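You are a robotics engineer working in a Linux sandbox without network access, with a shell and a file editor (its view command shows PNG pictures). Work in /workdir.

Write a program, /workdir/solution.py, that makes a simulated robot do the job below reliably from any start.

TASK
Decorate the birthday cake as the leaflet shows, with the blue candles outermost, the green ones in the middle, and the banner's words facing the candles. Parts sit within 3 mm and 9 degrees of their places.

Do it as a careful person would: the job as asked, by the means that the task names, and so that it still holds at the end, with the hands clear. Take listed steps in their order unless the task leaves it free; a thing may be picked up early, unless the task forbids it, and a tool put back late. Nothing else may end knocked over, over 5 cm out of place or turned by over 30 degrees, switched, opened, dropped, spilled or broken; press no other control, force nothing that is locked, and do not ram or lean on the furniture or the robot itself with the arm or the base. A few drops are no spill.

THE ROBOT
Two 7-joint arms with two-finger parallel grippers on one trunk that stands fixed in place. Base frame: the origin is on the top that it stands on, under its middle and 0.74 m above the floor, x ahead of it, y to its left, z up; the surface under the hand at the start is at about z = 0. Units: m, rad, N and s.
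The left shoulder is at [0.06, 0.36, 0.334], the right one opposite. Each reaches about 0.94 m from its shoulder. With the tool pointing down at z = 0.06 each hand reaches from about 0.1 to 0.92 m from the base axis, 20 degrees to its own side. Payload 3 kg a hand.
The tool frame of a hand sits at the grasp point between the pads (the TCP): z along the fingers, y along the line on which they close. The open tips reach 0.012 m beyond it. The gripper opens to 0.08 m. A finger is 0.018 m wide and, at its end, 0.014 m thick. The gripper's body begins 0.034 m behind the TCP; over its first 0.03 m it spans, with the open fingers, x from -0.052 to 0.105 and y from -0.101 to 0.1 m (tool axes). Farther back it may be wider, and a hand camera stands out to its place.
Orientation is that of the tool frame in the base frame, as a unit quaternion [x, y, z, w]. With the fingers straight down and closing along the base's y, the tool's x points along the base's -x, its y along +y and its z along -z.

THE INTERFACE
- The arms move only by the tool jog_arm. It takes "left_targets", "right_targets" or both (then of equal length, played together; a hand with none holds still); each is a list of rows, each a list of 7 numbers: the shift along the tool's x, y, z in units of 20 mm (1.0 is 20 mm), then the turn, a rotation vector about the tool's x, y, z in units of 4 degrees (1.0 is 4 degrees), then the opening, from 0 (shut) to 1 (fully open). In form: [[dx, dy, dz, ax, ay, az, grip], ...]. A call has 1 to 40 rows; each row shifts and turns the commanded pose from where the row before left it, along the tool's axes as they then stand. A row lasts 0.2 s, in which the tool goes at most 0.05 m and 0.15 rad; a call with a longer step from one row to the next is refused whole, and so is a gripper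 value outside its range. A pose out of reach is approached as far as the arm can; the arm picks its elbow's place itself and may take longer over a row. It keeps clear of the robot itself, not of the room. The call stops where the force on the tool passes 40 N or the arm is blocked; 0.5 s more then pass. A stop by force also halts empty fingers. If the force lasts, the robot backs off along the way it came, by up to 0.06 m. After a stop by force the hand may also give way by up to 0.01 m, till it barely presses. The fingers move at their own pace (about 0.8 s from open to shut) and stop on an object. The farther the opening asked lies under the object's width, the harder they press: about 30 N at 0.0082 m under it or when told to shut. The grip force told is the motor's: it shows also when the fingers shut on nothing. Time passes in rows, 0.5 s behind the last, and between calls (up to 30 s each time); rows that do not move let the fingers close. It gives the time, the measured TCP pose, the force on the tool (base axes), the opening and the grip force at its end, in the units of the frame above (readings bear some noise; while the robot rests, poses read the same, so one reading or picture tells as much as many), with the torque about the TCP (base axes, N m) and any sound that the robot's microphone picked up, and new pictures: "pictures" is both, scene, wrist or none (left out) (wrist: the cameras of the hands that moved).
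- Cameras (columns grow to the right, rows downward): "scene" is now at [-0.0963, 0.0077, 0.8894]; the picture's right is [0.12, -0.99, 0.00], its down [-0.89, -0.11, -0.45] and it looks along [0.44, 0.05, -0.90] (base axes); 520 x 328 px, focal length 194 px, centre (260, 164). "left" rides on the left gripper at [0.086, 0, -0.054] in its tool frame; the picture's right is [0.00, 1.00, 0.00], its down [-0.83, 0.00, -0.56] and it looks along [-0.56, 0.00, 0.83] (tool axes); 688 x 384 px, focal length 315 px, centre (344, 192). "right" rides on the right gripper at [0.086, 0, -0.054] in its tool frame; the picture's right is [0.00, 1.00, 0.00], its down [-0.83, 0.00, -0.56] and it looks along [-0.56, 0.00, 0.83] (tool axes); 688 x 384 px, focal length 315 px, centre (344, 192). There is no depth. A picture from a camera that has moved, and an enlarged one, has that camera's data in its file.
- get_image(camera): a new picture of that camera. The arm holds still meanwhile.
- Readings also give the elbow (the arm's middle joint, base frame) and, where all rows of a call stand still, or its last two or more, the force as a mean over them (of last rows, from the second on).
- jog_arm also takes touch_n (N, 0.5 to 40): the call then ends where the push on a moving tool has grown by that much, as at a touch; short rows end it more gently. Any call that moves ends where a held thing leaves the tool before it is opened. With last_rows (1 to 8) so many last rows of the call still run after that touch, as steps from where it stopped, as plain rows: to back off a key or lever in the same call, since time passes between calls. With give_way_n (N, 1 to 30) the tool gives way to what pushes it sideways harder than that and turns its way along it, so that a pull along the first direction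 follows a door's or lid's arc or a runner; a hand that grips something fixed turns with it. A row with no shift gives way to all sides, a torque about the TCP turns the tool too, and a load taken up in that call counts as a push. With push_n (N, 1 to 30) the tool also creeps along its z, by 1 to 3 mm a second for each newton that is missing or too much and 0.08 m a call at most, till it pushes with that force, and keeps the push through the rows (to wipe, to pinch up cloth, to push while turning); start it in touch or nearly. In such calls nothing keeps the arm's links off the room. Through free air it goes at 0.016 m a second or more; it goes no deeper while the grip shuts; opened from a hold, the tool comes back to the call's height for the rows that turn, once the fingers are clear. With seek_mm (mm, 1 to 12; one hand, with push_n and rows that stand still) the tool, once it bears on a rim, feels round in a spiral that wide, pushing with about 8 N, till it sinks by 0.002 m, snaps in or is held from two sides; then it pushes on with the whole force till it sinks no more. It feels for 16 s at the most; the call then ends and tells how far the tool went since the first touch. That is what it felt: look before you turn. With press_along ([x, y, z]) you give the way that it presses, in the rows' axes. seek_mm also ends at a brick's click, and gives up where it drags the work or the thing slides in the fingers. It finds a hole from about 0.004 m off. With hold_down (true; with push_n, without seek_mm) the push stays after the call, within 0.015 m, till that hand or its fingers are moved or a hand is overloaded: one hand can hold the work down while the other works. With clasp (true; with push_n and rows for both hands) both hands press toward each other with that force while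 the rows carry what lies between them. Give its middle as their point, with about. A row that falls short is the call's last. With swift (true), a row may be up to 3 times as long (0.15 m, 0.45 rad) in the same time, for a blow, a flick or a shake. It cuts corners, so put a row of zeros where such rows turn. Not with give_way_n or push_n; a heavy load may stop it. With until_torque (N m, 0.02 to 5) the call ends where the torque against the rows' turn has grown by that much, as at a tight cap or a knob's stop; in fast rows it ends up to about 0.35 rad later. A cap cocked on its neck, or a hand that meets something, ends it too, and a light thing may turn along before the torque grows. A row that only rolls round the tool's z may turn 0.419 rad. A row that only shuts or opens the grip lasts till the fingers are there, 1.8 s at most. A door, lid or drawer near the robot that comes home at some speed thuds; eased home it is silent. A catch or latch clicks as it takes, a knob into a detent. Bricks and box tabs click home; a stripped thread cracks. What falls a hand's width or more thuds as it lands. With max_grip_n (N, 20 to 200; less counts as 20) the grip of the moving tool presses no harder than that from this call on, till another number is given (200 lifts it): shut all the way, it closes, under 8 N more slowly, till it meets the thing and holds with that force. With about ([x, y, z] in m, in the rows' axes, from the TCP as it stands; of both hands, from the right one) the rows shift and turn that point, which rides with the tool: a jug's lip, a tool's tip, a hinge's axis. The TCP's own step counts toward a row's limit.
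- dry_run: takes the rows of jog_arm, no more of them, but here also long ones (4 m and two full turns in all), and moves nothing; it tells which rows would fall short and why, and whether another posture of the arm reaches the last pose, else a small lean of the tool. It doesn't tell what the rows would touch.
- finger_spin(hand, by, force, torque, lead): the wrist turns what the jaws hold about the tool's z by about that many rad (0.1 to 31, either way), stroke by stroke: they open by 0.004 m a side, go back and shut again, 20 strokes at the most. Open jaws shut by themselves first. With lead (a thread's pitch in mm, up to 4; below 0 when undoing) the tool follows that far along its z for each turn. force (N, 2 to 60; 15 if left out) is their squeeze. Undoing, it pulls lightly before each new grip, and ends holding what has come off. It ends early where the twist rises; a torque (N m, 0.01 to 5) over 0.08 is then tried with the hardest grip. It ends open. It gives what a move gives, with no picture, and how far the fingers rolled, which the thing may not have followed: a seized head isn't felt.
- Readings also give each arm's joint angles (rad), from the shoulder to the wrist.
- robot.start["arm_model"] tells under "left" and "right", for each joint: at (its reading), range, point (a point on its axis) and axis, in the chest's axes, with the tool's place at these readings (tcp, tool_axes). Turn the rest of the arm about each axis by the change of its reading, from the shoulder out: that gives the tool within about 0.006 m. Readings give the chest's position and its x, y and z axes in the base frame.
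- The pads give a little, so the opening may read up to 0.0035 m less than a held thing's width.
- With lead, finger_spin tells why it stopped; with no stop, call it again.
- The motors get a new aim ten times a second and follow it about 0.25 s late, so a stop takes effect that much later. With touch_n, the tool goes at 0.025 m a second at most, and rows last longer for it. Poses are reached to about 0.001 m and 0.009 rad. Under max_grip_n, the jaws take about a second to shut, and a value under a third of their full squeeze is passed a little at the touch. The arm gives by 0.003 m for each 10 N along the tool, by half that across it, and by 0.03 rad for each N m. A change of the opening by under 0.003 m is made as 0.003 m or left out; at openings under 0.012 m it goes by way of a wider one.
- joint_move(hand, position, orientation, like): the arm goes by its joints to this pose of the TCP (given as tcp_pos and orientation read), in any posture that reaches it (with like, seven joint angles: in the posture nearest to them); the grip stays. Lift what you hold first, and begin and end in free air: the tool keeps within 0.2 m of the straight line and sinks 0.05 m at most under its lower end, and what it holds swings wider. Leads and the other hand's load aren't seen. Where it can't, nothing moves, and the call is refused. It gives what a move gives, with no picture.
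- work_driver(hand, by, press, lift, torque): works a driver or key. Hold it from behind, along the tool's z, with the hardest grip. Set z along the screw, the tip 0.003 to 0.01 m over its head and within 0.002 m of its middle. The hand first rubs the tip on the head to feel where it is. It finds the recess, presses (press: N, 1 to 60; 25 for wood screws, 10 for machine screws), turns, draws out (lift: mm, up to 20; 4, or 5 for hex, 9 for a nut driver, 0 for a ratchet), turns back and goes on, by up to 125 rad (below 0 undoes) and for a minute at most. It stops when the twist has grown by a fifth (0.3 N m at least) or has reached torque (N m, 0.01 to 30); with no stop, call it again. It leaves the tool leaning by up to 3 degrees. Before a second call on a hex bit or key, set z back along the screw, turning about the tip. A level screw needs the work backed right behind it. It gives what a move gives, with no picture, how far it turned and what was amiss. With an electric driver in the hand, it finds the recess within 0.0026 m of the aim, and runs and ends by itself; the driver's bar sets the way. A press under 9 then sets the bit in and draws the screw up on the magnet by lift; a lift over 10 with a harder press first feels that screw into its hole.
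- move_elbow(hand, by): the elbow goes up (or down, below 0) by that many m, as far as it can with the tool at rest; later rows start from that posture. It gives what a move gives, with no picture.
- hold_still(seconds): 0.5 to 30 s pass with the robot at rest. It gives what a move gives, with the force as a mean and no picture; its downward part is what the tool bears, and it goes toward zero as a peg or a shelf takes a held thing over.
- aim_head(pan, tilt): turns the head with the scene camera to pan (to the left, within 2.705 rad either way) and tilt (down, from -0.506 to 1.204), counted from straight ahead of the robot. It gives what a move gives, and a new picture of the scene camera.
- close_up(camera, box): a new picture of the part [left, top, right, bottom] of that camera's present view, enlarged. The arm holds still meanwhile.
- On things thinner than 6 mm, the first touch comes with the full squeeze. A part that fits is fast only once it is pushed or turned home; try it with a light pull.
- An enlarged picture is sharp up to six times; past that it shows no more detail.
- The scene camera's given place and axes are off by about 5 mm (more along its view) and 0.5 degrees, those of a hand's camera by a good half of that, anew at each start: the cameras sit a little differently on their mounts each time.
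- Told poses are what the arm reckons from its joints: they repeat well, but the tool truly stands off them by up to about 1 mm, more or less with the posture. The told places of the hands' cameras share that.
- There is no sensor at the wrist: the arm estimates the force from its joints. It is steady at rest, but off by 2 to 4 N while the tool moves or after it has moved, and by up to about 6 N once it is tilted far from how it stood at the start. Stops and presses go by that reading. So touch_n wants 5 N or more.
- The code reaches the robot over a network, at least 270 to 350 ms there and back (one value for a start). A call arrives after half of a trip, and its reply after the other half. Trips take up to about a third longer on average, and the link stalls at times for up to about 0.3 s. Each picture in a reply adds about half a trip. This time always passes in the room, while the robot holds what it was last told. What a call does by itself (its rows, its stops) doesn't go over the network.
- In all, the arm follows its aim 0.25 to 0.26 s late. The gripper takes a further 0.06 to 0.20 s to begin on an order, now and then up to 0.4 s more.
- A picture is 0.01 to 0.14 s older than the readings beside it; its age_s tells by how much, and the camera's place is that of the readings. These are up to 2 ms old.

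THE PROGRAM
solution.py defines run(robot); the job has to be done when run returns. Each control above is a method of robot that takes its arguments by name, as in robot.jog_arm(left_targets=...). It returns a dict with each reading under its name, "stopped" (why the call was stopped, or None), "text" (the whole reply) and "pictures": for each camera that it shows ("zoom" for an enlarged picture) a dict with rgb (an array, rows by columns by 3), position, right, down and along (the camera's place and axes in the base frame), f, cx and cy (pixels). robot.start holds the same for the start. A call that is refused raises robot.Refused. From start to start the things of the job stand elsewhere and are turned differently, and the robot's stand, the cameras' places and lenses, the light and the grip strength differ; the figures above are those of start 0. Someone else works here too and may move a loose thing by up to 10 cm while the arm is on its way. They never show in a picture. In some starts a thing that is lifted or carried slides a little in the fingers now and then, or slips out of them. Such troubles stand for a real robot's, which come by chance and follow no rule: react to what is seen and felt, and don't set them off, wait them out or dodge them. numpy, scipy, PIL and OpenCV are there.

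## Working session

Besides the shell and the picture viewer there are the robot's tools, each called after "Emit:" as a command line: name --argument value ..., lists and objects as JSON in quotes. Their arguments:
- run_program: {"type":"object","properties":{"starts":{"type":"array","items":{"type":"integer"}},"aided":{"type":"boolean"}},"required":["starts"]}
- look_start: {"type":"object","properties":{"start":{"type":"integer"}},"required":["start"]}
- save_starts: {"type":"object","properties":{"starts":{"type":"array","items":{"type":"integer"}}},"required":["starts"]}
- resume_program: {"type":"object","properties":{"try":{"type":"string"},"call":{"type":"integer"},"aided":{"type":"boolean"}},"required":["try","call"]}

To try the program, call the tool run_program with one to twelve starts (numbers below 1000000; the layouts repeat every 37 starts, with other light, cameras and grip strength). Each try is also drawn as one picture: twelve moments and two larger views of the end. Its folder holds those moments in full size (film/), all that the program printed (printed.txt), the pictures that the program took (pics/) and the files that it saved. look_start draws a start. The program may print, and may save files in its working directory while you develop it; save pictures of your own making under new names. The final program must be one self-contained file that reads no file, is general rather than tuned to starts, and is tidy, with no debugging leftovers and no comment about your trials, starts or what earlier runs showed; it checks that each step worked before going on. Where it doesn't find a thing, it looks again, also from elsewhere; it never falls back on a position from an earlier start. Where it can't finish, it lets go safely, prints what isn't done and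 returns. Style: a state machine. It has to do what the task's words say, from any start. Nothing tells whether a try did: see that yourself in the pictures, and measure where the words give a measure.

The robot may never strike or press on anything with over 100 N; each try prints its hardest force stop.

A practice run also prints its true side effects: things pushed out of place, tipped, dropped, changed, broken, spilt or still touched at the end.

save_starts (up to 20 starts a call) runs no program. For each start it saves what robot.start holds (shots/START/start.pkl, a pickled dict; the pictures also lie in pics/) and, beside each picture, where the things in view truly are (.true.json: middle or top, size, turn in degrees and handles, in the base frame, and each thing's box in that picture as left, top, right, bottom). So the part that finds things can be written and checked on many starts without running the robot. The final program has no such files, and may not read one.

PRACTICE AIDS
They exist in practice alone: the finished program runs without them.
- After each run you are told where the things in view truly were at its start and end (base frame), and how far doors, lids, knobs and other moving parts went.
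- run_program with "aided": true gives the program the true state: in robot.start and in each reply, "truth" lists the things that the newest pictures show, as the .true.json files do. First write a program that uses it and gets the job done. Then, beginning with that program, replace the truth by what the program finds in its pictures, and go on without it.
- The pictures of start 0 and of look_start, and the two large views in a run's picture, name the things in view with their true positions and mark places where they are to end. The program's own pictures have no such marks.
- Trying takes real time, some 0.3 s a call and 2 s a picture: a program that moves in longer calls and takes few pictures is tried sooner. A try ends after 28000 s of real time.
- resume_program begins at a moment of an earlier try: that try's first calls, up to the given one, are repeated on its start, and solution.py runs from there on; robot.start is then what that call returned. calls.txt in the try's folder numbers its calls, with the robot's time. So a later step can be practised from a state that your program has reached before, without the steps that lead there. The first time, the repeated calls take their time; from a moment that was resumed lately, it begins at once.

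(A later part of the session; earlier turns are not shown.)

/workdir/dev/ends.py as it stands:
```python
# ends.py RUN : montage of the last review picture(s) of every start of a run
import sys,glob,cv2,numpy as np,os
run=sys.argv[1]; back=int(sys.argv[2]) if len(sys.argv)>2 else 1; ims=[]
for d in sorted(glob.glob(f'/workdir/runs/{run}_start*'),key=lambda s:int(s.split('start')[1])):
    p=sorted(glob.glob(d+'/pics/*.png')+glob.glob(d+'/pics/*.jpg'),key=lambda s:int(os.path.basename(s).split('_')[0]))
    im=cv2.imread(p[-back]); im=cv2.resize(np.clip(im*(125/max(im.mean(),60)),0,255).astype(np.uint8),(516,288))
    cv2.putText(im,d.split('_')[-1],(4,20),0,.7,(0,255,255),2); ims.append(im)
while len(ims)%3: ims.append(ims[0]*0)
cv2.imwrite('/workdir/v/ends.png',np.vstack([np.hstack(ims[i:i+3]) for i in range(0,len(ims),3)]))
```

View /workdir/runs/035_start209/film.png

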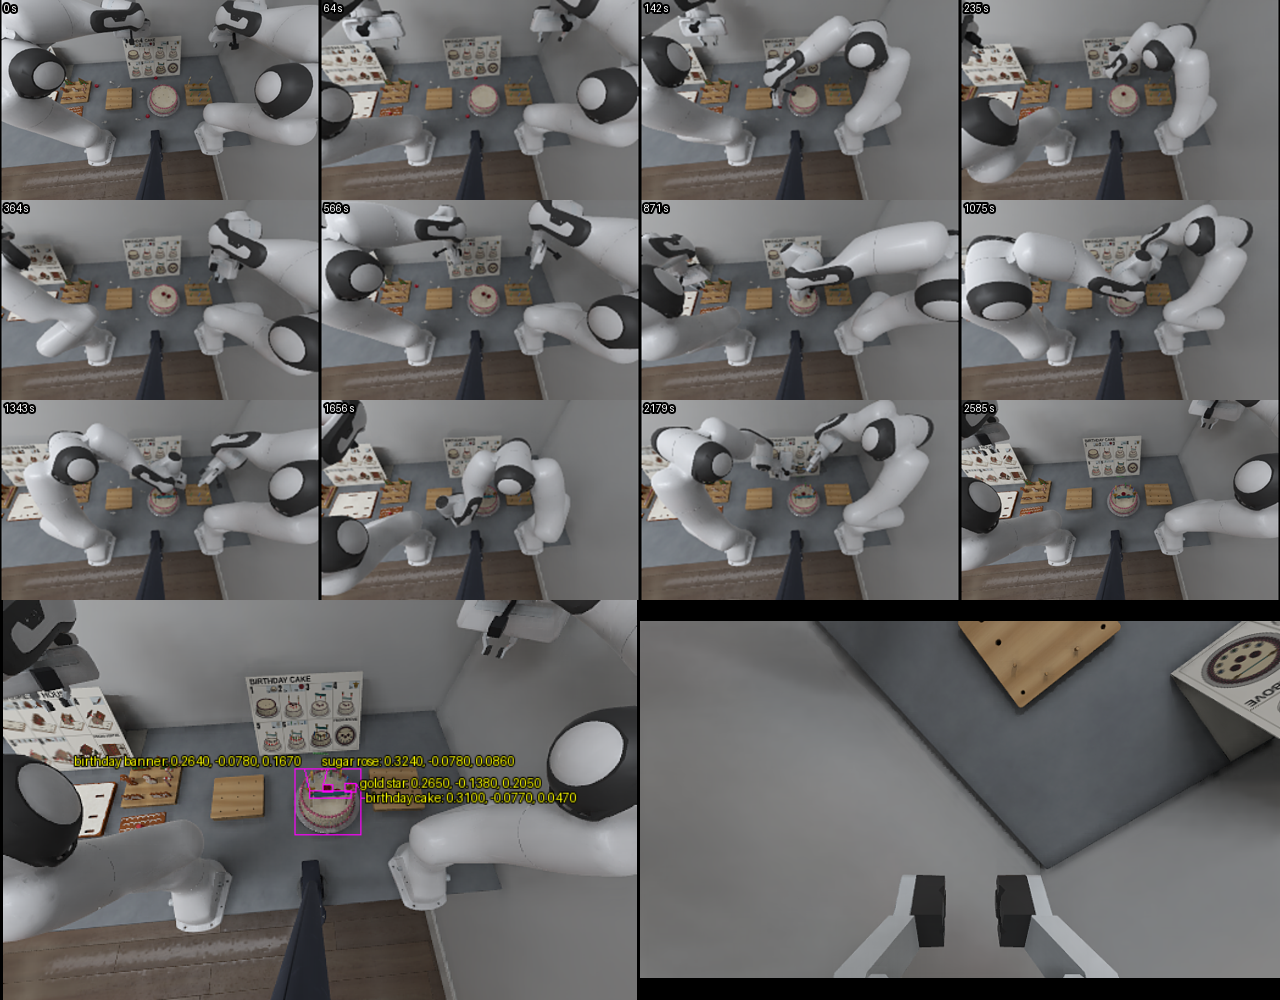

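```bash
cd /workdir; ls runs/035_start209/pics | grep -v json | tail -150 | tr '\n' ' '; echo; wc -l runs/035_start209/calls.txt; cat dev/t_star.py; python dev/ends.py 035 1
```

```text
584_right.png 585_zoom.png 586_zoom.png 588_zoom.png 589_zoom.png 591_zoom.png 593_zoom.png 594_zoom.png 603_zoom.png 604_zoom.png 610_right.png 611_zoom.png 613_zoom.png 617_zoom.png 624_zoom.png 625_zoom.png 627_zoom.png 628_zoom.png 633_zoom.png 639_left.png 640_right.png 641_zoom.png 642_zoom.png 644_zoom.png 645_zoom.png 653_zoom.png 654_zoom.png 663_right.png 664_zoom.png 666_zoom.png 670_zoom.png 676_zoom.png 677_zoom.png 679_zoom.png 680_zoom.png 685_zoom.png 689_left.png 690_right.png 691_zoom.png 692_zoom.png 694_zoom.png 695_zoom.png 704_zoom.png 705_zoom.png 709_left.png 710_zoom.png 712_zoom.png 716_zoom.png 720_zoom.png 721_zoom.png 723_zoom.png 724_zoom.png 729_zoom.png 734_left.png 735_right.png 736_zoom.png 737_zoom.png 739_zoom.png 740_zoom.png 743_zoom.png 750_zoom.png 758_zoom.png 759_zoom.png 764_left.png 765_zoom.png 767_zoom.png 771_zoom.png 776_left.png 777_right.png 778_zoom.png 779_zoom.png 781_zoom.png 782_zoom.png 786_zoom.png 794_zoom.png 795_zoom.png 801_left.png 802_zoom.png 804_zoom.png 808_zoom.png 816_left.png 817_right.png 818_zoom.png 819_zoom.png 821_zoom.png 822_zoom.png 825_zoom.png 833_zoom.png 834_zoom.png 839_right.png 840_zoom.png 842_zoom.png 848_right.png 849_zoom.png 852_right.png 853_zoom.png 855_zoom.png 860_zoom.png 866_zoom.png 867_zoom.png 869_zoom.png 870_zoom.png 875_zoom.png 879_left.png 880_right.png 881_zoom.png 882_zoom.png 884_zoom.png 885_zoom.png 893_zoom.png 894_zoom.png 900_left.png 901_zoom.png 903_zoom.png 907_zoom.png 912_left.png 913_right.png 914_zoom.png 915_zoom.png 917_zoom.png 918_zoom.png 923_zoom.png 924_zoom.png 929_left.png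 930_zoom.png 932_zoom.png 936_zoom.png 941_left.png 942_right.png 943_zoom.png 944_zoom.png 946_zoom.png 947_zoom.png 955_zoom.png 956_zoom.png 961_left.png 962_zoom.png 964_zoom.png 968_zoom.png 973_left.png 974_right.png 975_zoom.png 976_zoom.png 978_zoom.png 979_zoom.png 987_zoom.png 988_zoom.png 993_left.png 994_zoom.png 996_zoom.png 
1174 runs/035_start209/calls.txt
exec(open('/workdir/dev/lib.py').read())
from PIL import Image
import sys
run=sys.argv[1]; cx,cy,yaw=map(float,sys.argv[2:5]); sx=float(sys.argv[5]); lo,hi=int(sys.argv[6]),int(sys.argv[7])
cake=Pose(np.array([cx,cy,0]),turn(UP,yaw*DEG))
star=cake@Pose(np.array([sx*MM,.048,.186]))
fs=sorted(glob.glob(run+'/pics/*.png'),key=lambda f:int(f.split('/')[-1].split('_')[0]))
tiles=[]
for f in fs:
    n=int(f.split('/')[-1].split('_')[0])
    if not lo<=n<=hi or 'scene' in f: continue
    p=json.load(open(f[:-4]+'.json')); rgb=np.array(Image.open(f).convert('RGB'))
    v=View(told_pose(p),p['f'],np.array([p['cx'],p['cy']])-.5,rgb)
    c=star.at(0,0,.02); loc=v.pose.to_local(c[None])[0]
    if loc[2]<0.05: continue
    u=v.project(c[None])[0]; r=p['f']*0.035/loc[2]
    if not(0<u[0]<688 and 0<u[1]<384): continue
    up=v.project((c+0.01*UP)[None])[0]-u; a=np.degrees(np.arctan2(up[0],-up[1]))
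    M=cv2.getRotationMatrix2D((float(u[0]),float(u[1])),a,80/r); M[:,2]+=80-u
    t=cv2.warpAffine(bgr(rgb),M,(160,160),flags=cv2.INTER_CUBIC)
    o=STAR_SHAPE.outline(star,v); P=v.project(star.to_world(o.points))@M[:,:2].T+M[:,2]
    for x,y in P[::2]: cv2.circle(t,(int(x*8),int(y*8)),3,(0,255,0),-1,cv2.LINE_AA,3)
    cv2.putText(t,str(n),(2,12),0,.45,(0,0,255),1); tiles.append(t)
print(len(tiles))
tiles+= [tiles[0]*0]*(-len(tiles)%9)
cv2.imwrite('v/a.png',np.vstack([np.hstack(tiles[i:i+9]) for i in range(0,len(tiles),9)]))
```

View /workdir/v/ends.png

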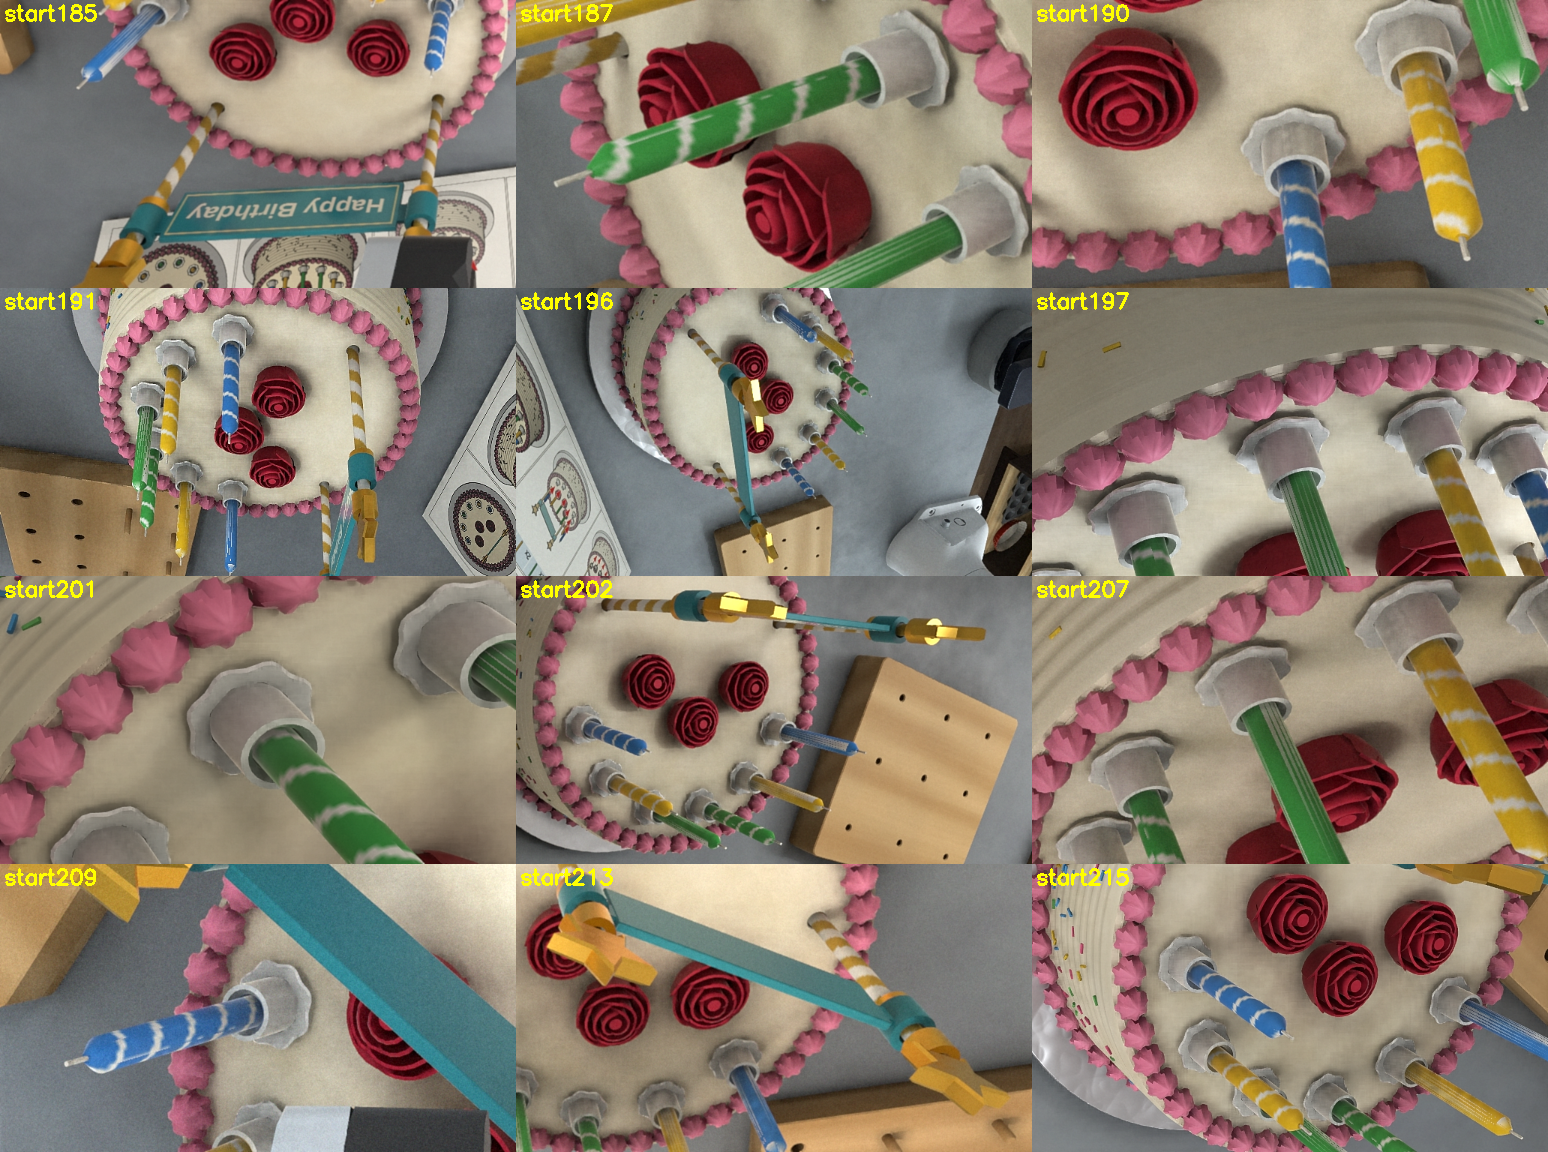

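```bash
cd /workdir; cat > dev/wide.py <<'E'
import sys,glob,cv2,numpy as np,os
run=sys.argv[1]; k=int(sys.argv[2]); ims=[]
for d in sorted(glob.glob(f'/workdir/runs/{run}_start*'),key=lambda s:int(s.split('start')[1])):
    p=sorted([f for f in glob.glob(d+'/pics/*.png') if 'left' in f or 'right' in f],key=lambda s:int(os.path.basename(s).split('_')[0]))
    im=cv2.imread(p[-k]); im=cv2.resize(np.clip(im*(125/max(im.mean(),60)),0,255).astype(np.uint8),(516,288))
    cv2.putText(im,d.split('_')[-1]+' '+os.path.basename(p[-k]),(4,20),0,.6,(0,255,255),2); ims.append(im)
cv2.imwrite('/workdir/v/wide.png',np.vstack([np.hstack(ims[i:i+3]) for i in range(0,len(ims),3)]))
E
python dev/wide.py 035 1
ls runs/035_start209/pics | grep -v json | sort -n | tail -110 | tr '\n' ' '
python - <<'E'
import glob,os,cv2,numpy as np
p=sorted(glob.glob('/workdir/runs/035_start209/pics/*.png'),key=lambda s:int(os.path.basename(s).split('_')[0]))
p=[f for f in p if 1040<=int(os.path.basename(f).split('_')[0])<=1150]
ims=[]
for f in p[:56]:
    im=cv2.resize(cv2.imread(f),(258,144)); cv2.putText(im,os.path.basename(f)[:-4],(2,14),0,.5,(0,255,255),1); ims.append(im)
ims+=[ims[0]*0]*(-len(ims)%7)
cv2.imwrite('/workdir/v/a.png',np.vstack([np.hstack(ims[i:i+7]) for i in range(0,len(ims),7)]))
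E
```

```text
974_right.png 975_zoom.png 976_zoom.png 978_zoom.png 979_zoom.png 987_zoom.png 988_zoom.png 993_left.png 994_zoom.png 996_zoom.png 1000_zoom.png 1005_left.png 1006_right.png 1007_zoom.png 1008_zoom.png 1010_zoom.png 1011_zoom.png 1016_zoom.png 1017_zoom.png 1019_zoom.png 1021_zoom.png 1024_left.png 1025_zoom.png 1029_left.png 1030_zoom.png 1032_zoom.png 1036_zoom.png 1041_left.png 1042_zoom.png 1043_zoom.png 1050_zoom.png 1051_zoom.png 1053_zoom.png 1054_zoom.png 1059_zoom.png 1063_zoom.png 1064_zoom.png 1066_zoom.png 1067_zoom.png 1072_zoom.png 1079_zoom.png 1080_zoom.png 1082_zoom.png 1083_zoom.png 1088_zoom.png 1094_zoom.png 1095_zoom.png 1097_zoom.png 1098_zoom.png 1103_zoom.png 1104_zoom.png 1109_zoom.png 1110_zoom.png 1112_zoom.png 1113_zoom.png 1118_zoom.png 1123_zoom.png 1124_zoom.png 1126_zoom.png 1127_zoom.png 1132_zoom.png 1137_left.png 1138_right.png 1139_zoom.png 1140_zoom.png 1143_zoom.png 1144_zoom.png 1146_zoom.png 1147_zoom.png 1153_zoom.png 1154_zoom.png 1157_right.png 1159_left.png 1160_zoom.png 1162_left.png 1164_right.png 1166_left.png 1167_zoom.png 1169_left.png 1172_right.png 1174_left.png 1175_zoom.png 1177_left.png 1181_left.png 1182_zoom.png 1184_zoom.png 1188_zoom.png 1193_left.png 1194_right.png 1195_zoom.png 1196_zoom.png 1198_zoom.png 1199_zoom.png 1204_zoom.png 1205_zoom.png 1210_left.png 1211_zoom.png 1213_zoom.png 1217_zoom.png 1221_left.png 1222_right.png 1223_zoom.png 1224_zoom.png 1226_zoom.png 1227_zoom.png 1234_zoom.png 1235_zoom.png 1238_zoom.png 1240_zoom.png 1243_zoom.png 
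```

View /workdir/v/wide.png

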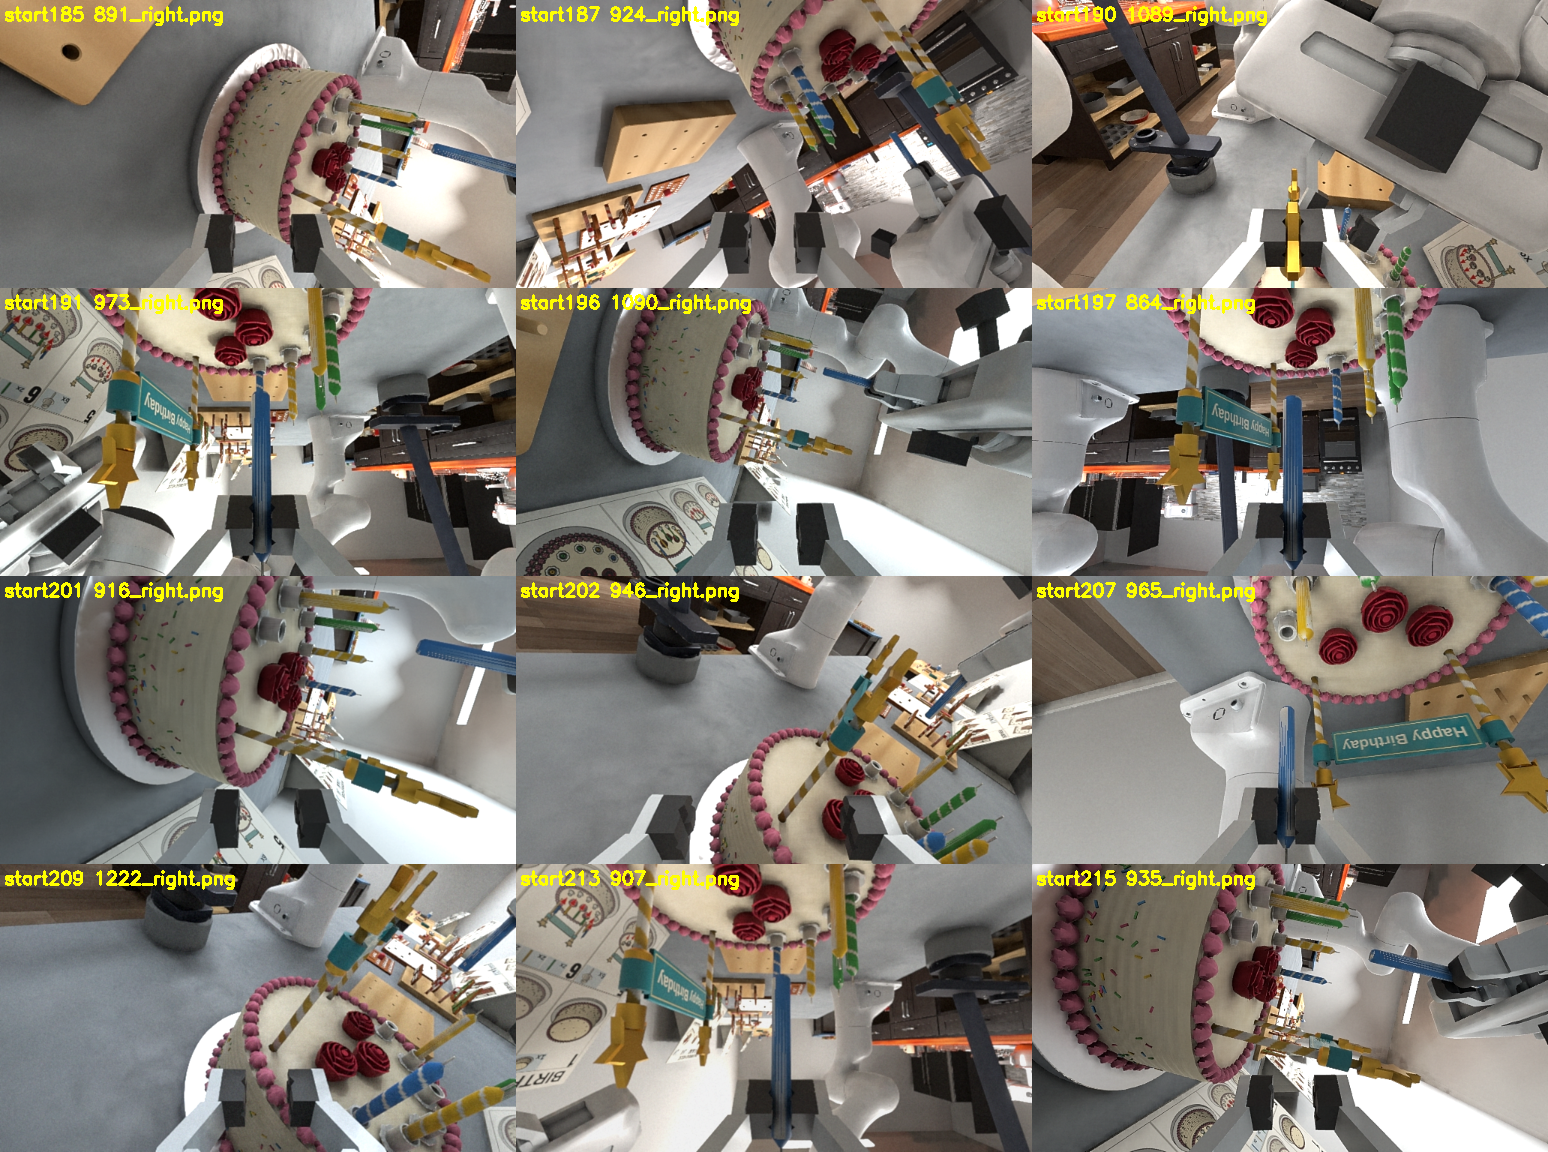

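View /workdir/v/a.png

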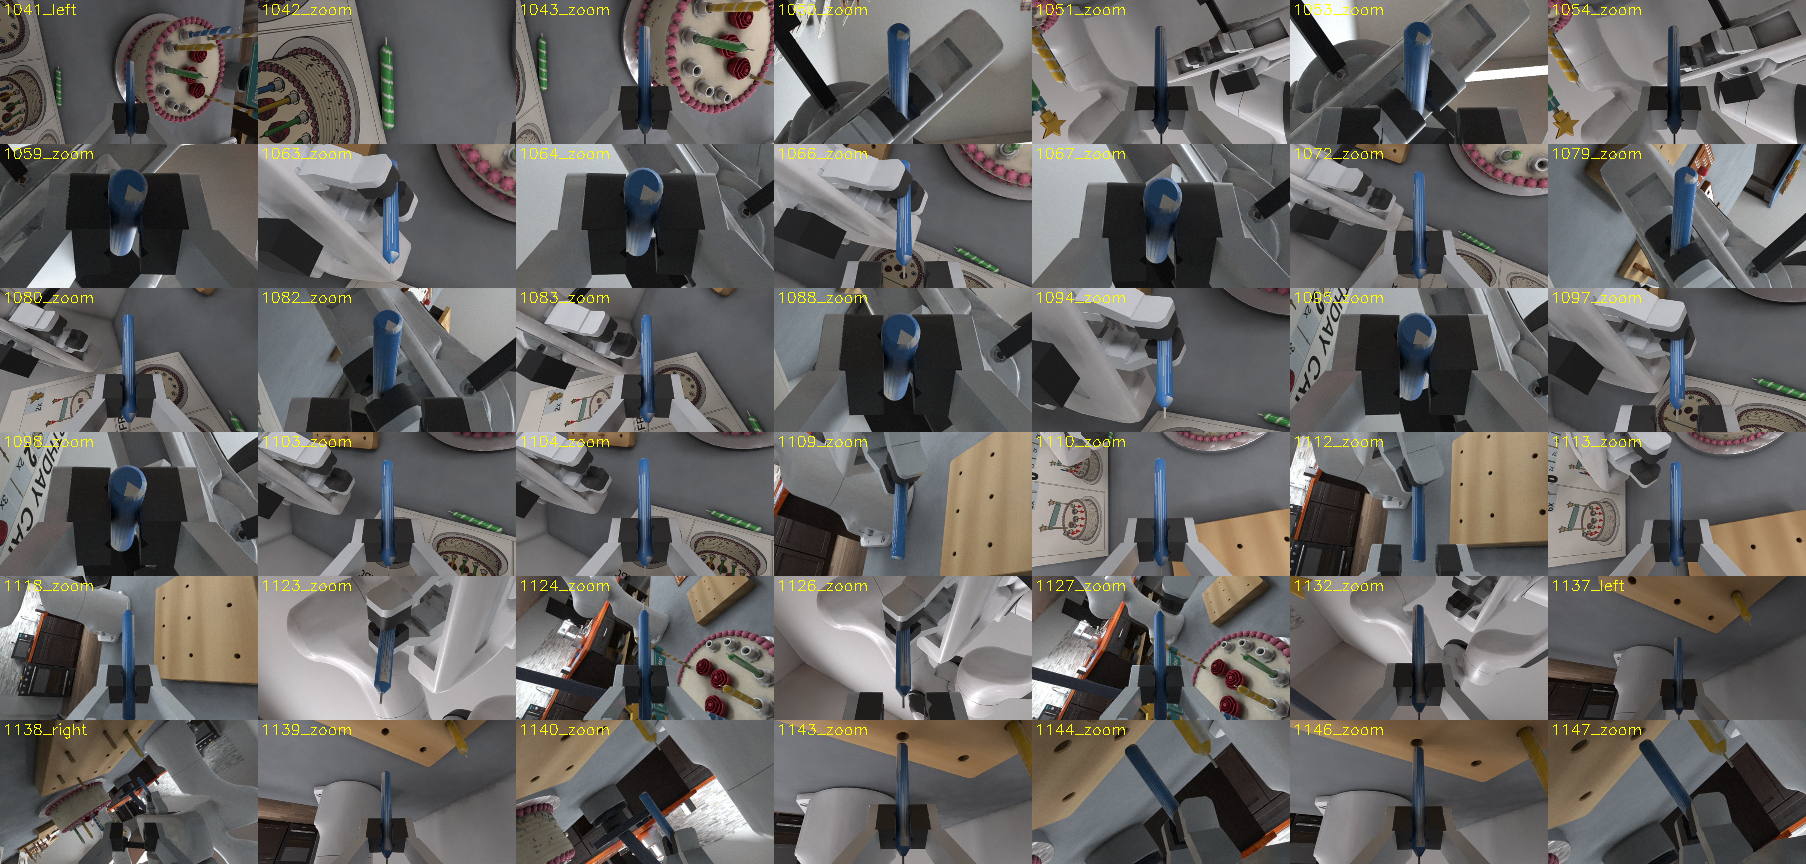

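```bash
cd /workdir; python - <<'E'
import glob,os,cv2,numpy as np
p=sorted(glob.glob('/workdir/runs/035_start209/pics/*.png'),key=lambda s:int(os.path.basename(s).split('_')[0]))
p=[f for f in p if 1000<=int(os.path.basename(f).split('_')[0])<=1030]
ims=[]
for f in p:
    im=cv2.resize(cv2.imread(f),(430,240)); cv2.putText(im,os.path.basename(f)[:-4],(2,14),0,.5,(0,255,255),1); ims.append(im)
ims+=[ims[0]*0]*(-len(ims)%4)
cv2.imwrite('/workdir/v/a.png',np.vstack([np.hstack(ims[i:i+4]) for i in range(0,len(ims),4)]))
E
sed -n 935,965p runs/035_start209/calls.txt | cut -c1-220; for s in 185 187 190 191 196 197 201 202 207 213 215; do echo "== $s"; grep -v "is in place" runs/035_start$s/printed.txt | sort | uniq -c; done
```

```text
935 1885.1 s jog_arm
936 1885.4 s close_up
937 1891.8 s joint_move
938 1893.1 s joint_move
939 1894.3 s joint_move
940 1899.1 s joint_move
941 1899.4 s get_image
942 1899.9 s get_image
943 1900.4 s close_up
944 1900.8 s close_up
945 1903.6 s jog_arm
946 1903.9 s close_up
947 1904.3 s close_up
948 1907.8 s jog_arm
949 1909.3 s jog_arm
950 1910.9 s jog_arm
951 1912.5 s jog_arm
952 1912.8 s close_up
953 1913.3 s close_up
954 1919.2 s joint_move
955 1919.4 s close_up
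956 1924.9 s joint_move
957 1925.1 s close_up
958 1957.7 s joint_move
959 1958.1 s get_image
960 1958.6 s close_up
961 1992.2 s joint_move
962 1995.5 s joint_move
963 1996.5 s jog_arm
964 1996.8 s get_image
965 1997.4 s close_up
== 185
== 187
      1 the candle holder is no longer there
      1 the right hand did not get hold of the candle holder
== 190
      1 the candle holder is no longer there
      1 the right arm finds no way
      1 the right hand did not get hold of the candle holder
      1 the yellow star at (-60, 48) mm is out of place
      1 the yellow star at (60, 48) mm has not gone home
== 191
== 196
      1 no hand gets at the candle holder
      1 no hand gets at the rose
      1 the candle holder has slipped out of the fingers
      1 the rose is no longer there
== 197
      1 the right arm finds no way
== 201
== 202
      3 the candle holder is no longer there
      1 the left arm finds no way
      4 the left hand did not get hold of the candle holder
      1 the right hand did not get hold of the candle holder
== 207
== 213
== 215
```

View /workdir/v/a.png

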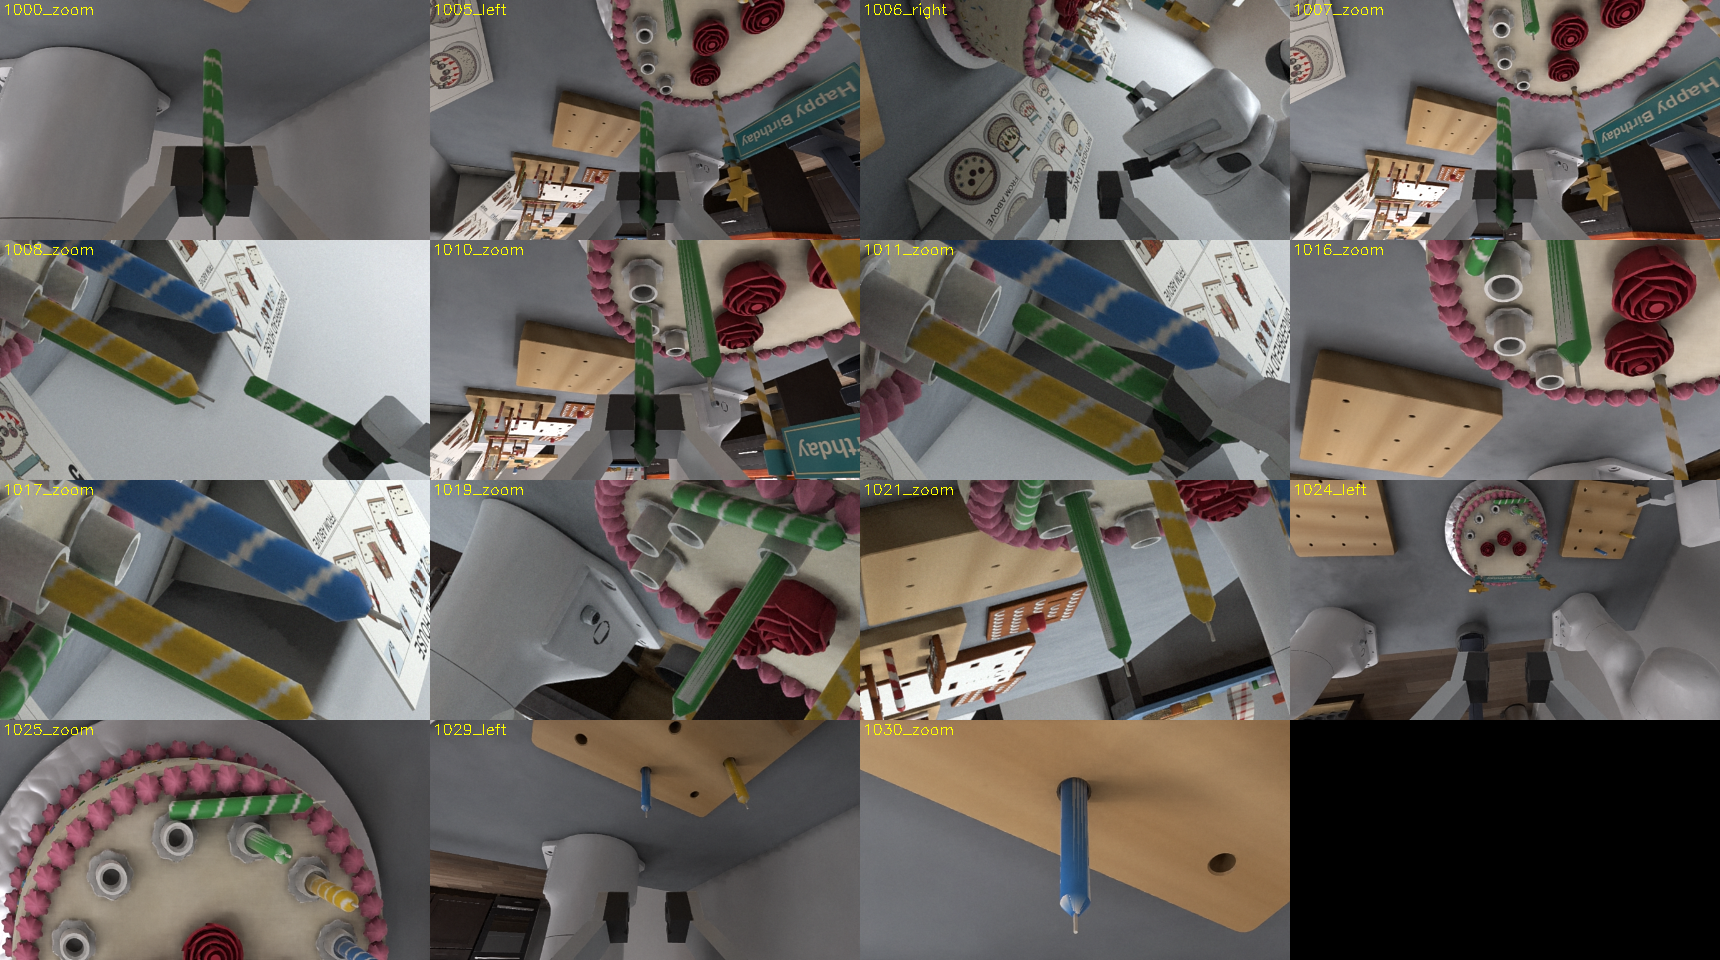

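```bash
cd /workdir; sed -n 965,985p runs/035_start209/calls.txt | cut -c1-200; grep -n "" runs/035_start190/printed.txt; ls shots | tr '\n' ' '; python - <<'E'
import glob,os,cv2,numpy as np,json
num=lambda s:int(os.path.basename(s).split('_')[0])
p=sorted(glob.glob('/workdir/runs/035_start209/pics/*.png'),key=num)
p=[f for f in p if 1032<=num(f)<=1043]
q=sorted(glob.glob('/workdir/runs/035_start190/pics/*.png'),key=num)[-19:]
ims=[]
for f in p+q:
    im=cv2.resize(cv2.imread(f),(430,240)); cv2.putText(im,f.split('_start')[1][:3]+' '+os.path.basename(f)[:-4],(2,14),0,.5,(0,255,255),1); ims.append(im)
ims+=[ims[0]*0]*(-len(ims)%4)
cv2.imwrite('/workdir/v/a.png',np.vstack([np.hstack(ims[i:i+4]) for i in range(0,len(ims),4)]))
E
grep -n "def rake" -A55 solution.py | head -90
```

```text
965 1997.4 s close_up
966 1999.0 s jog_arm
967 1999.2 s close_up
968 2002.8 s jog_arm
969 2004.4 s jog_arm
970 2006.8 s jog_arm
971 2007.1 s close_up
972 2029.8 s joint_move
973 2032.4 s joint_move
974 2040.6 s jog_arm
975 2041.8 s jog_arm
976 2042.1 s get_image
977 2042.7 s close_up
978 2043.8 s close_up
979 2066.8 s jog_arm
980 2071.7 s joint_move
981 2075.9 s joint_move
982 2080.0 s joint_move
983 2080.3 s close_up
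984 2080.7 s close_up
985 2082.7 s jog_arm
1:the red rose at (0, -14) mm is in place
2:the right arm finds no way
3:the red rose at (-34, 8) mm is in place
4:the red rose at (34, 8) mm is in place
5:the yellow post at (-60, 48) mm is in place
6:the yellow post at (60, 48) mm is in place
7:the teal banner at (0, 48) mm is in place
8:the yellow star at (-60, 48) mm is in place
9:the yellow star at (60, 48) mm has not gone home
10:the yellow star at (60, 48) mm is in place
11:the white candle holder at (-68.6, -18.4) mm is in place
12:the white candle holder at (-50.2, -50.2) mm is in place
13:the white candle holder at (-18.4, -68.6) mm is in place
14:the white candle holder at (18.4, -68.6) mm is in place
15:the white candle holder at (50.2, -50.2) mm is in place
16:the right hand did not get hold of the candle holder
17:the candle holder is no longer there
18:the white candle holder at (68.6, -18.4) mm is in place
19:the blue candle at (-68.6, -18.4) mm is in place
20:the yellow candle at (-50.2, -50.2) mm is in place
21:the green candle at (-18.4, -68.6) mm is in place
22:the green candle at (18.4, -68.6) mm is in place
23:the yellow candle at (50.2, -50.2) mm is in place
24:the blue candle at (68.6, -18.4) mm is in place
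25:the yellow star at (-60, 48) mm is out of place
26:the yellow star at (-60, 48) mm is in place
0 1 10 11 12 13 14 15 16 17 18 19 2 3 4 5 6 7 8 9 1749:def rake_stroke(table, space, hand, load, part, rng, count=4000):
1750-    """Postures and tool poses with which a held stick sweeps a part into the open, or None."""
1751-    centre = part.pose.at(*part.shape.centroid)
1752-    bearing, slope, spin = rng.uniform(-np.pi, np.pi, (3, count))
1753-    lean, lead, push = rng.uniform((0, 0.012, 0.035), (1.1, 0.04, 0.08), (count, 3)).T[..., None]
1754-    way, axis = heading(bearing), np.cos(lean) * UP + np.sin(lean) * heading(slope)
1755-    spot = np.array([*centre[:2], part.corners[:, 2].min()])
1756-    tips = spot - lead * way + 0.01 * UP - 0.005 * axis / np.cos(lean)
1757-    start = Pose(tips, swing(UP, axis) @ turn(UP, spin)) @ load.hold.tool
1758-    stroke = [start.shifted(share * (lead + push) * way) for share in (0, 0.25, 0.5, 0.75, 1)]
1759-    path = [start.shifted(LIFT * UP), *stroke, stroke[-1].shifted(0.035 * UP)]
1760-    cost = sum(cramping(space, spot + share * push * way) for share in (0.4, 1))
1761-    cost += np.abs(dot(axis, way)) - lean[:, 0] + 30 * lead[:, 0]
1762-    stick = moved_balls(load.hold.tool.inverse(), load.part.shape.balls)[::2, :3]
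1763-    for tools, touched in zip(path, [[]] * 2 + [[part]] * 5):
1764-        live = np.nonzero(np.isfinite(cost))[0]
1765-        gaps = table.space([load.part, *touched]).distance(tools[live].to_world(stick)).min(-1, initial=1)
1766-        cost[live[gaps < 1.5 * MM]] = np.inf
1767-    for posture in postures(space, hand, path, load.hold.opening, cost, least=3 * MM, most=1):
1768-        return posture.q, [tools[posture.index] for tools in stroke]
1769-    return None
1770-
1771-
1772-def seating_cost(kind, hold):
1773-    """Upright holds are better, and so are those from which the hand's camera sees past the part to its seat."""
1774-    view = View(hold.tool @ CAMERA_MOUNT, FOCAL_LENGTH, PICTURE_SIZE / 2)
1775-    points = np.concatenate([kind.tips, kind.tips - 0.012 * UP])
1776-    fingers = Thing(hand_shape(round(hold.width, 3), 6), hold.tool)
1777-    seen = view.contains(view.project(points), 15) & ~fingers.hides(points, view.pose.p, MM)
1778-    steep = np.clip((32 * DEG - angle_between(view.pose.p, UP)) / (10 * DEG), 0, 1)
1779-    return hold.cost + 0.3 * angle_between(hold.tool.z, -UP) ** 2 + max(steep, 2 - 2 * seen.mean())
1780-
1781-
1782-def seat_reaches(table, space, hand, seat, holds, finely):
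1783-    """The best reach for each of the holds. A fine search tries more turns, and letting go a little higher."""
1784-    kind, marks = seat.kind, table.marks(seat)
1785-    spins, shares = grid(circle(kind.turns * (3 if finely and kind.is_round else 1)), (0, 0.1, 0.2) if finely else (0,))
1786-    poses = table.seat_pose(seat, marks) @ Pose(R=turn(UP, spins))
1787-    hovering = poses.shifted((seat.sink + HOVER) * UP)[:, None] @ join([hold.tool for hold in holds])
1788-    eyes = (hovering @ CAMERA_MOUNT).p.reshape(-1, 3)
1789-    screens = table.screens(marks + table.spare_parts(kind, seat.colour))
1790-    seen = np.mean([in_sight(screens, eyes, mouth + 3 * MM * UP, 2 * MM) for mouth in mouths_of(marks)], axis=0)
1791-    whims = 0.25 * seat.failures * (1 + np.cos(spins + table.rng.uniform(-np.pi, np.pi)))
1792-    costs = [seating_cost(kind, hold) for hold in holds] + 1.5 * (1 - seen).reshape(-1, len(holds))
1793-    if not seat.on:
1794-        costs += 10 * np.maximum(SIDE[hand] * hovering.z[..., 1] - 0.45, 0)  # this side is the other camera's
1795-    poses = poses.shifted((kind.drop + shares[:, None] * seat.sink) * UP)
1796-    return reaches(space, hand, poses, holds, costs + (whims + 7 * shares)[:, None], None, len(holds))
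1797-
1798-
1799-def can_pass(kind, first, second):
1800-    """A rough test whether two hands find room on the part with these holds."""
1801-    others = kind.spins @ second.tool
1802-    apart = norm(others.at(0, 0, PAD_MIDDLE) - first.tool.at(0, 0, PAD_MIDDLE)) > 0.02
1803-    return (apart & (angle_between(others.z, first.tool.z) > 85 * DEG)).any()
1804-
--
2403:    def rake(self):
2404-        """Sweeps a part out of its corner with the stick that is in the hand."""
2405-        crew, part, hand = self.crew, self.stuck_part(), self.crew.load.hand
2406-        self.strokes += 1
2407-        stroke = rake_stroke(self.table, crew.fixed_space([part]), hand, crew.load, part, self.rng)
2408-        if not stroke:
2409-            self.strokes += 3
2410-            return self.hand_over
2411-        stations, sweep = stroke
2412-        crew.travel(hand, stations)
2413-        self.forget_beside(part, sweep[-1].p - sweep[0].p)
2414-        crew.steer(hand, *sweep, speed=0.025, touch_n=BUMP_FORCE)
2415-        self.forget(part)
2416-        crew.steer(hand, crew.tool[hand].shifted(0.035 * UP), speed=0.1)
2417-        self.gather(hand, crew.shoot(hand))
2418-        return self.carry
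2419-
2420-    def measure_held(self, views):
2421-        """Finds how the part sits in the fingers."""
2422-        crew, part = self.crew, self.crew.carried()
2423-        tool, views = crew.tool[crew.load.hand], [view.without(part) for view in views]
2424-        wobble = (5 if part.kind is ROSE else 2) * DEG
2425-        for slide in (1, 4):
2426-            freedom = Freedom(tool.at(0, 0, PAD_MIDDLE), 1.5 * MM * tool.R.T * [[slide], [0.7], [slide]],
2427-                              [wobble * tool.x, 4 * DEG * slide * tool.y, wobble * tool.z])
2428-            fit = fit_pose(part.shape, part.pose, freedom, views, self.rng, 1200 * slide)
2429-            if fit.quality > (SURE_FIT if slide == 1 else 0.4):
2430-                crew.note_grasp(fit.pose)
2431-                return fit
2432-        crew.jog(crew.load.hand)
2433-        raise Trouble(f"the {part.kind.name} is not to be made out in the fingers")
2434-
2435-    def carry(self):
```

View /workdir/v/a.png

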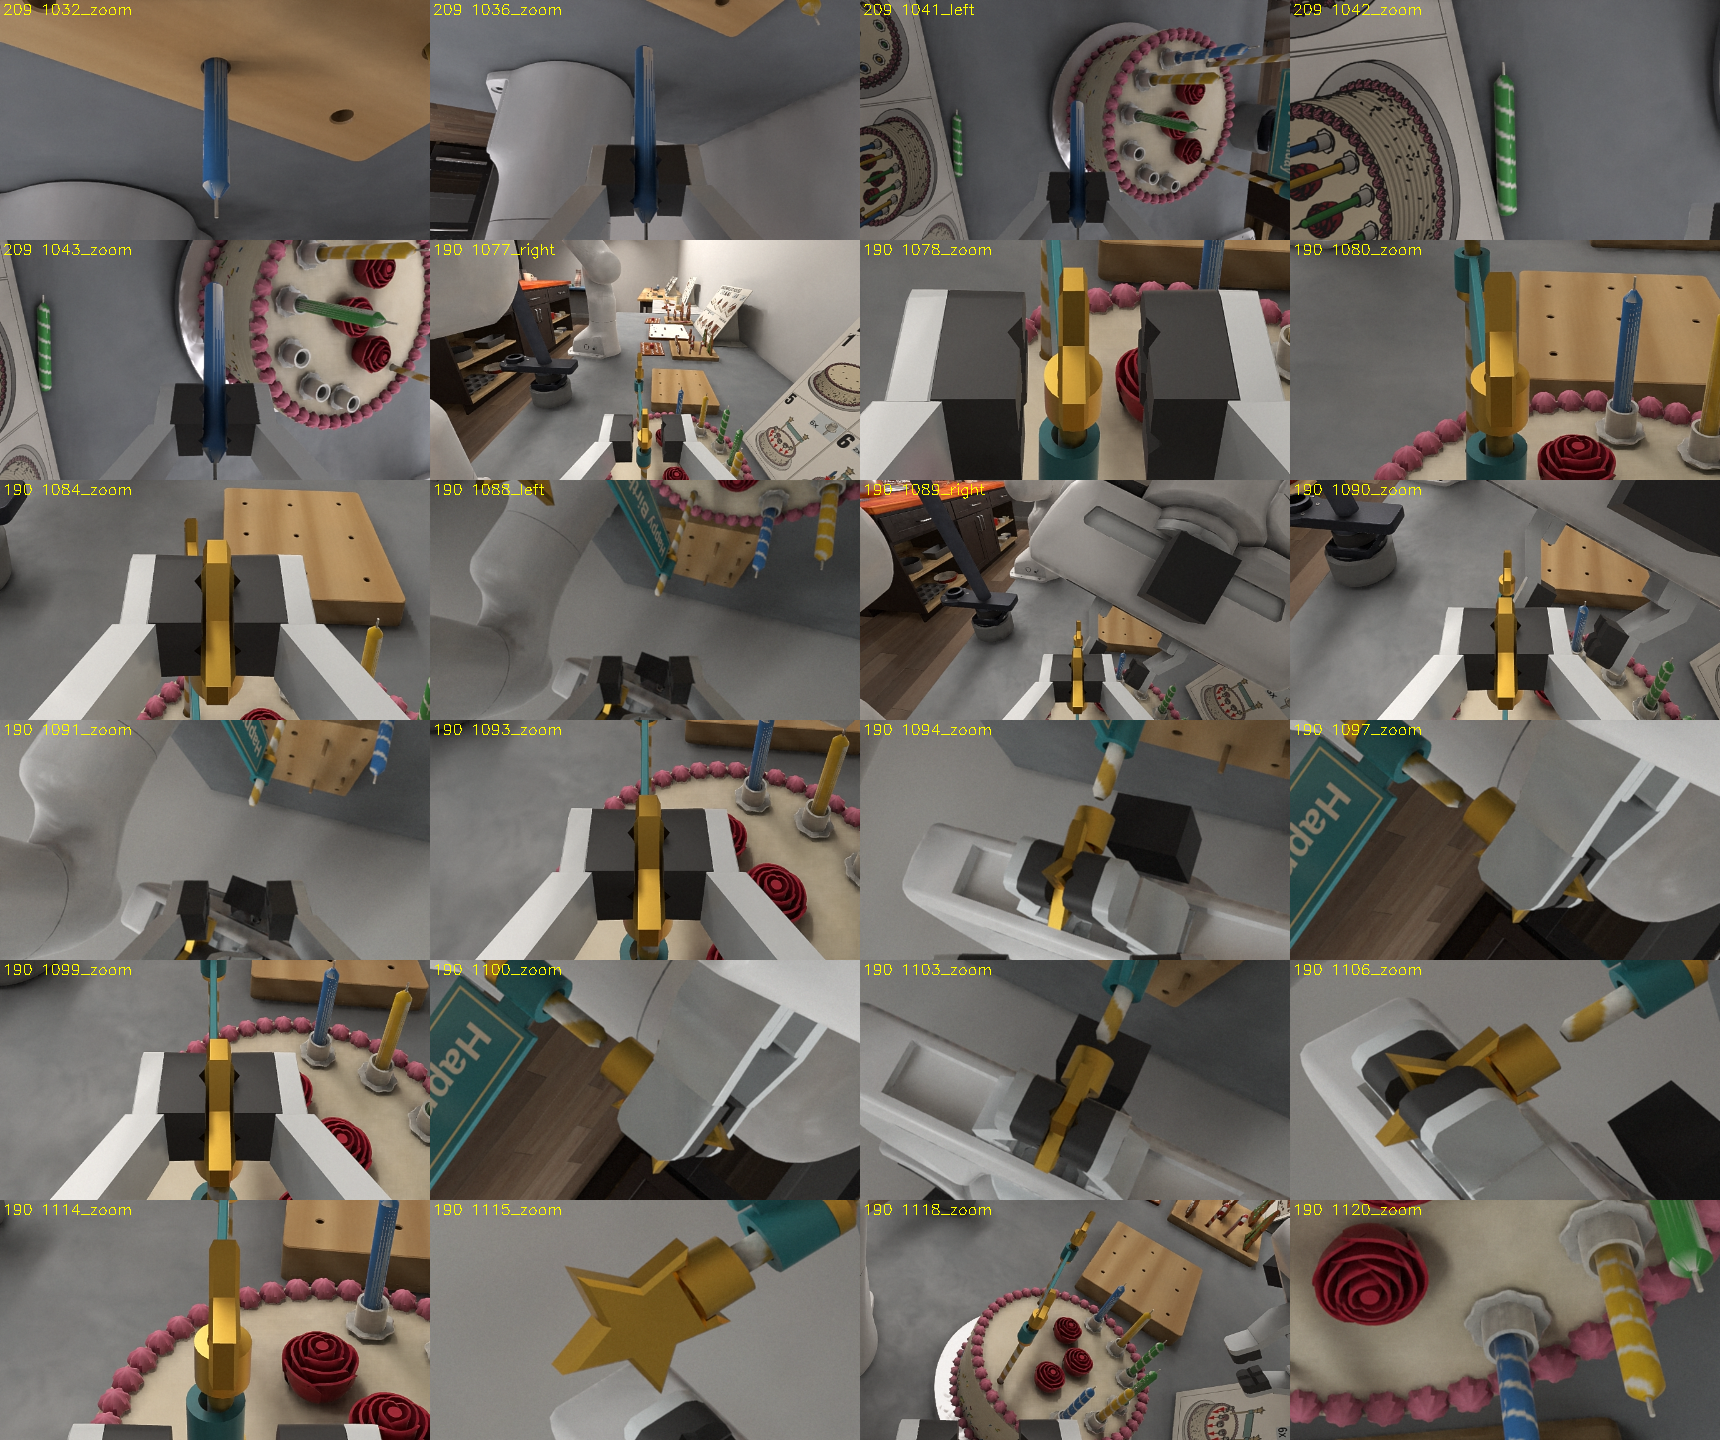

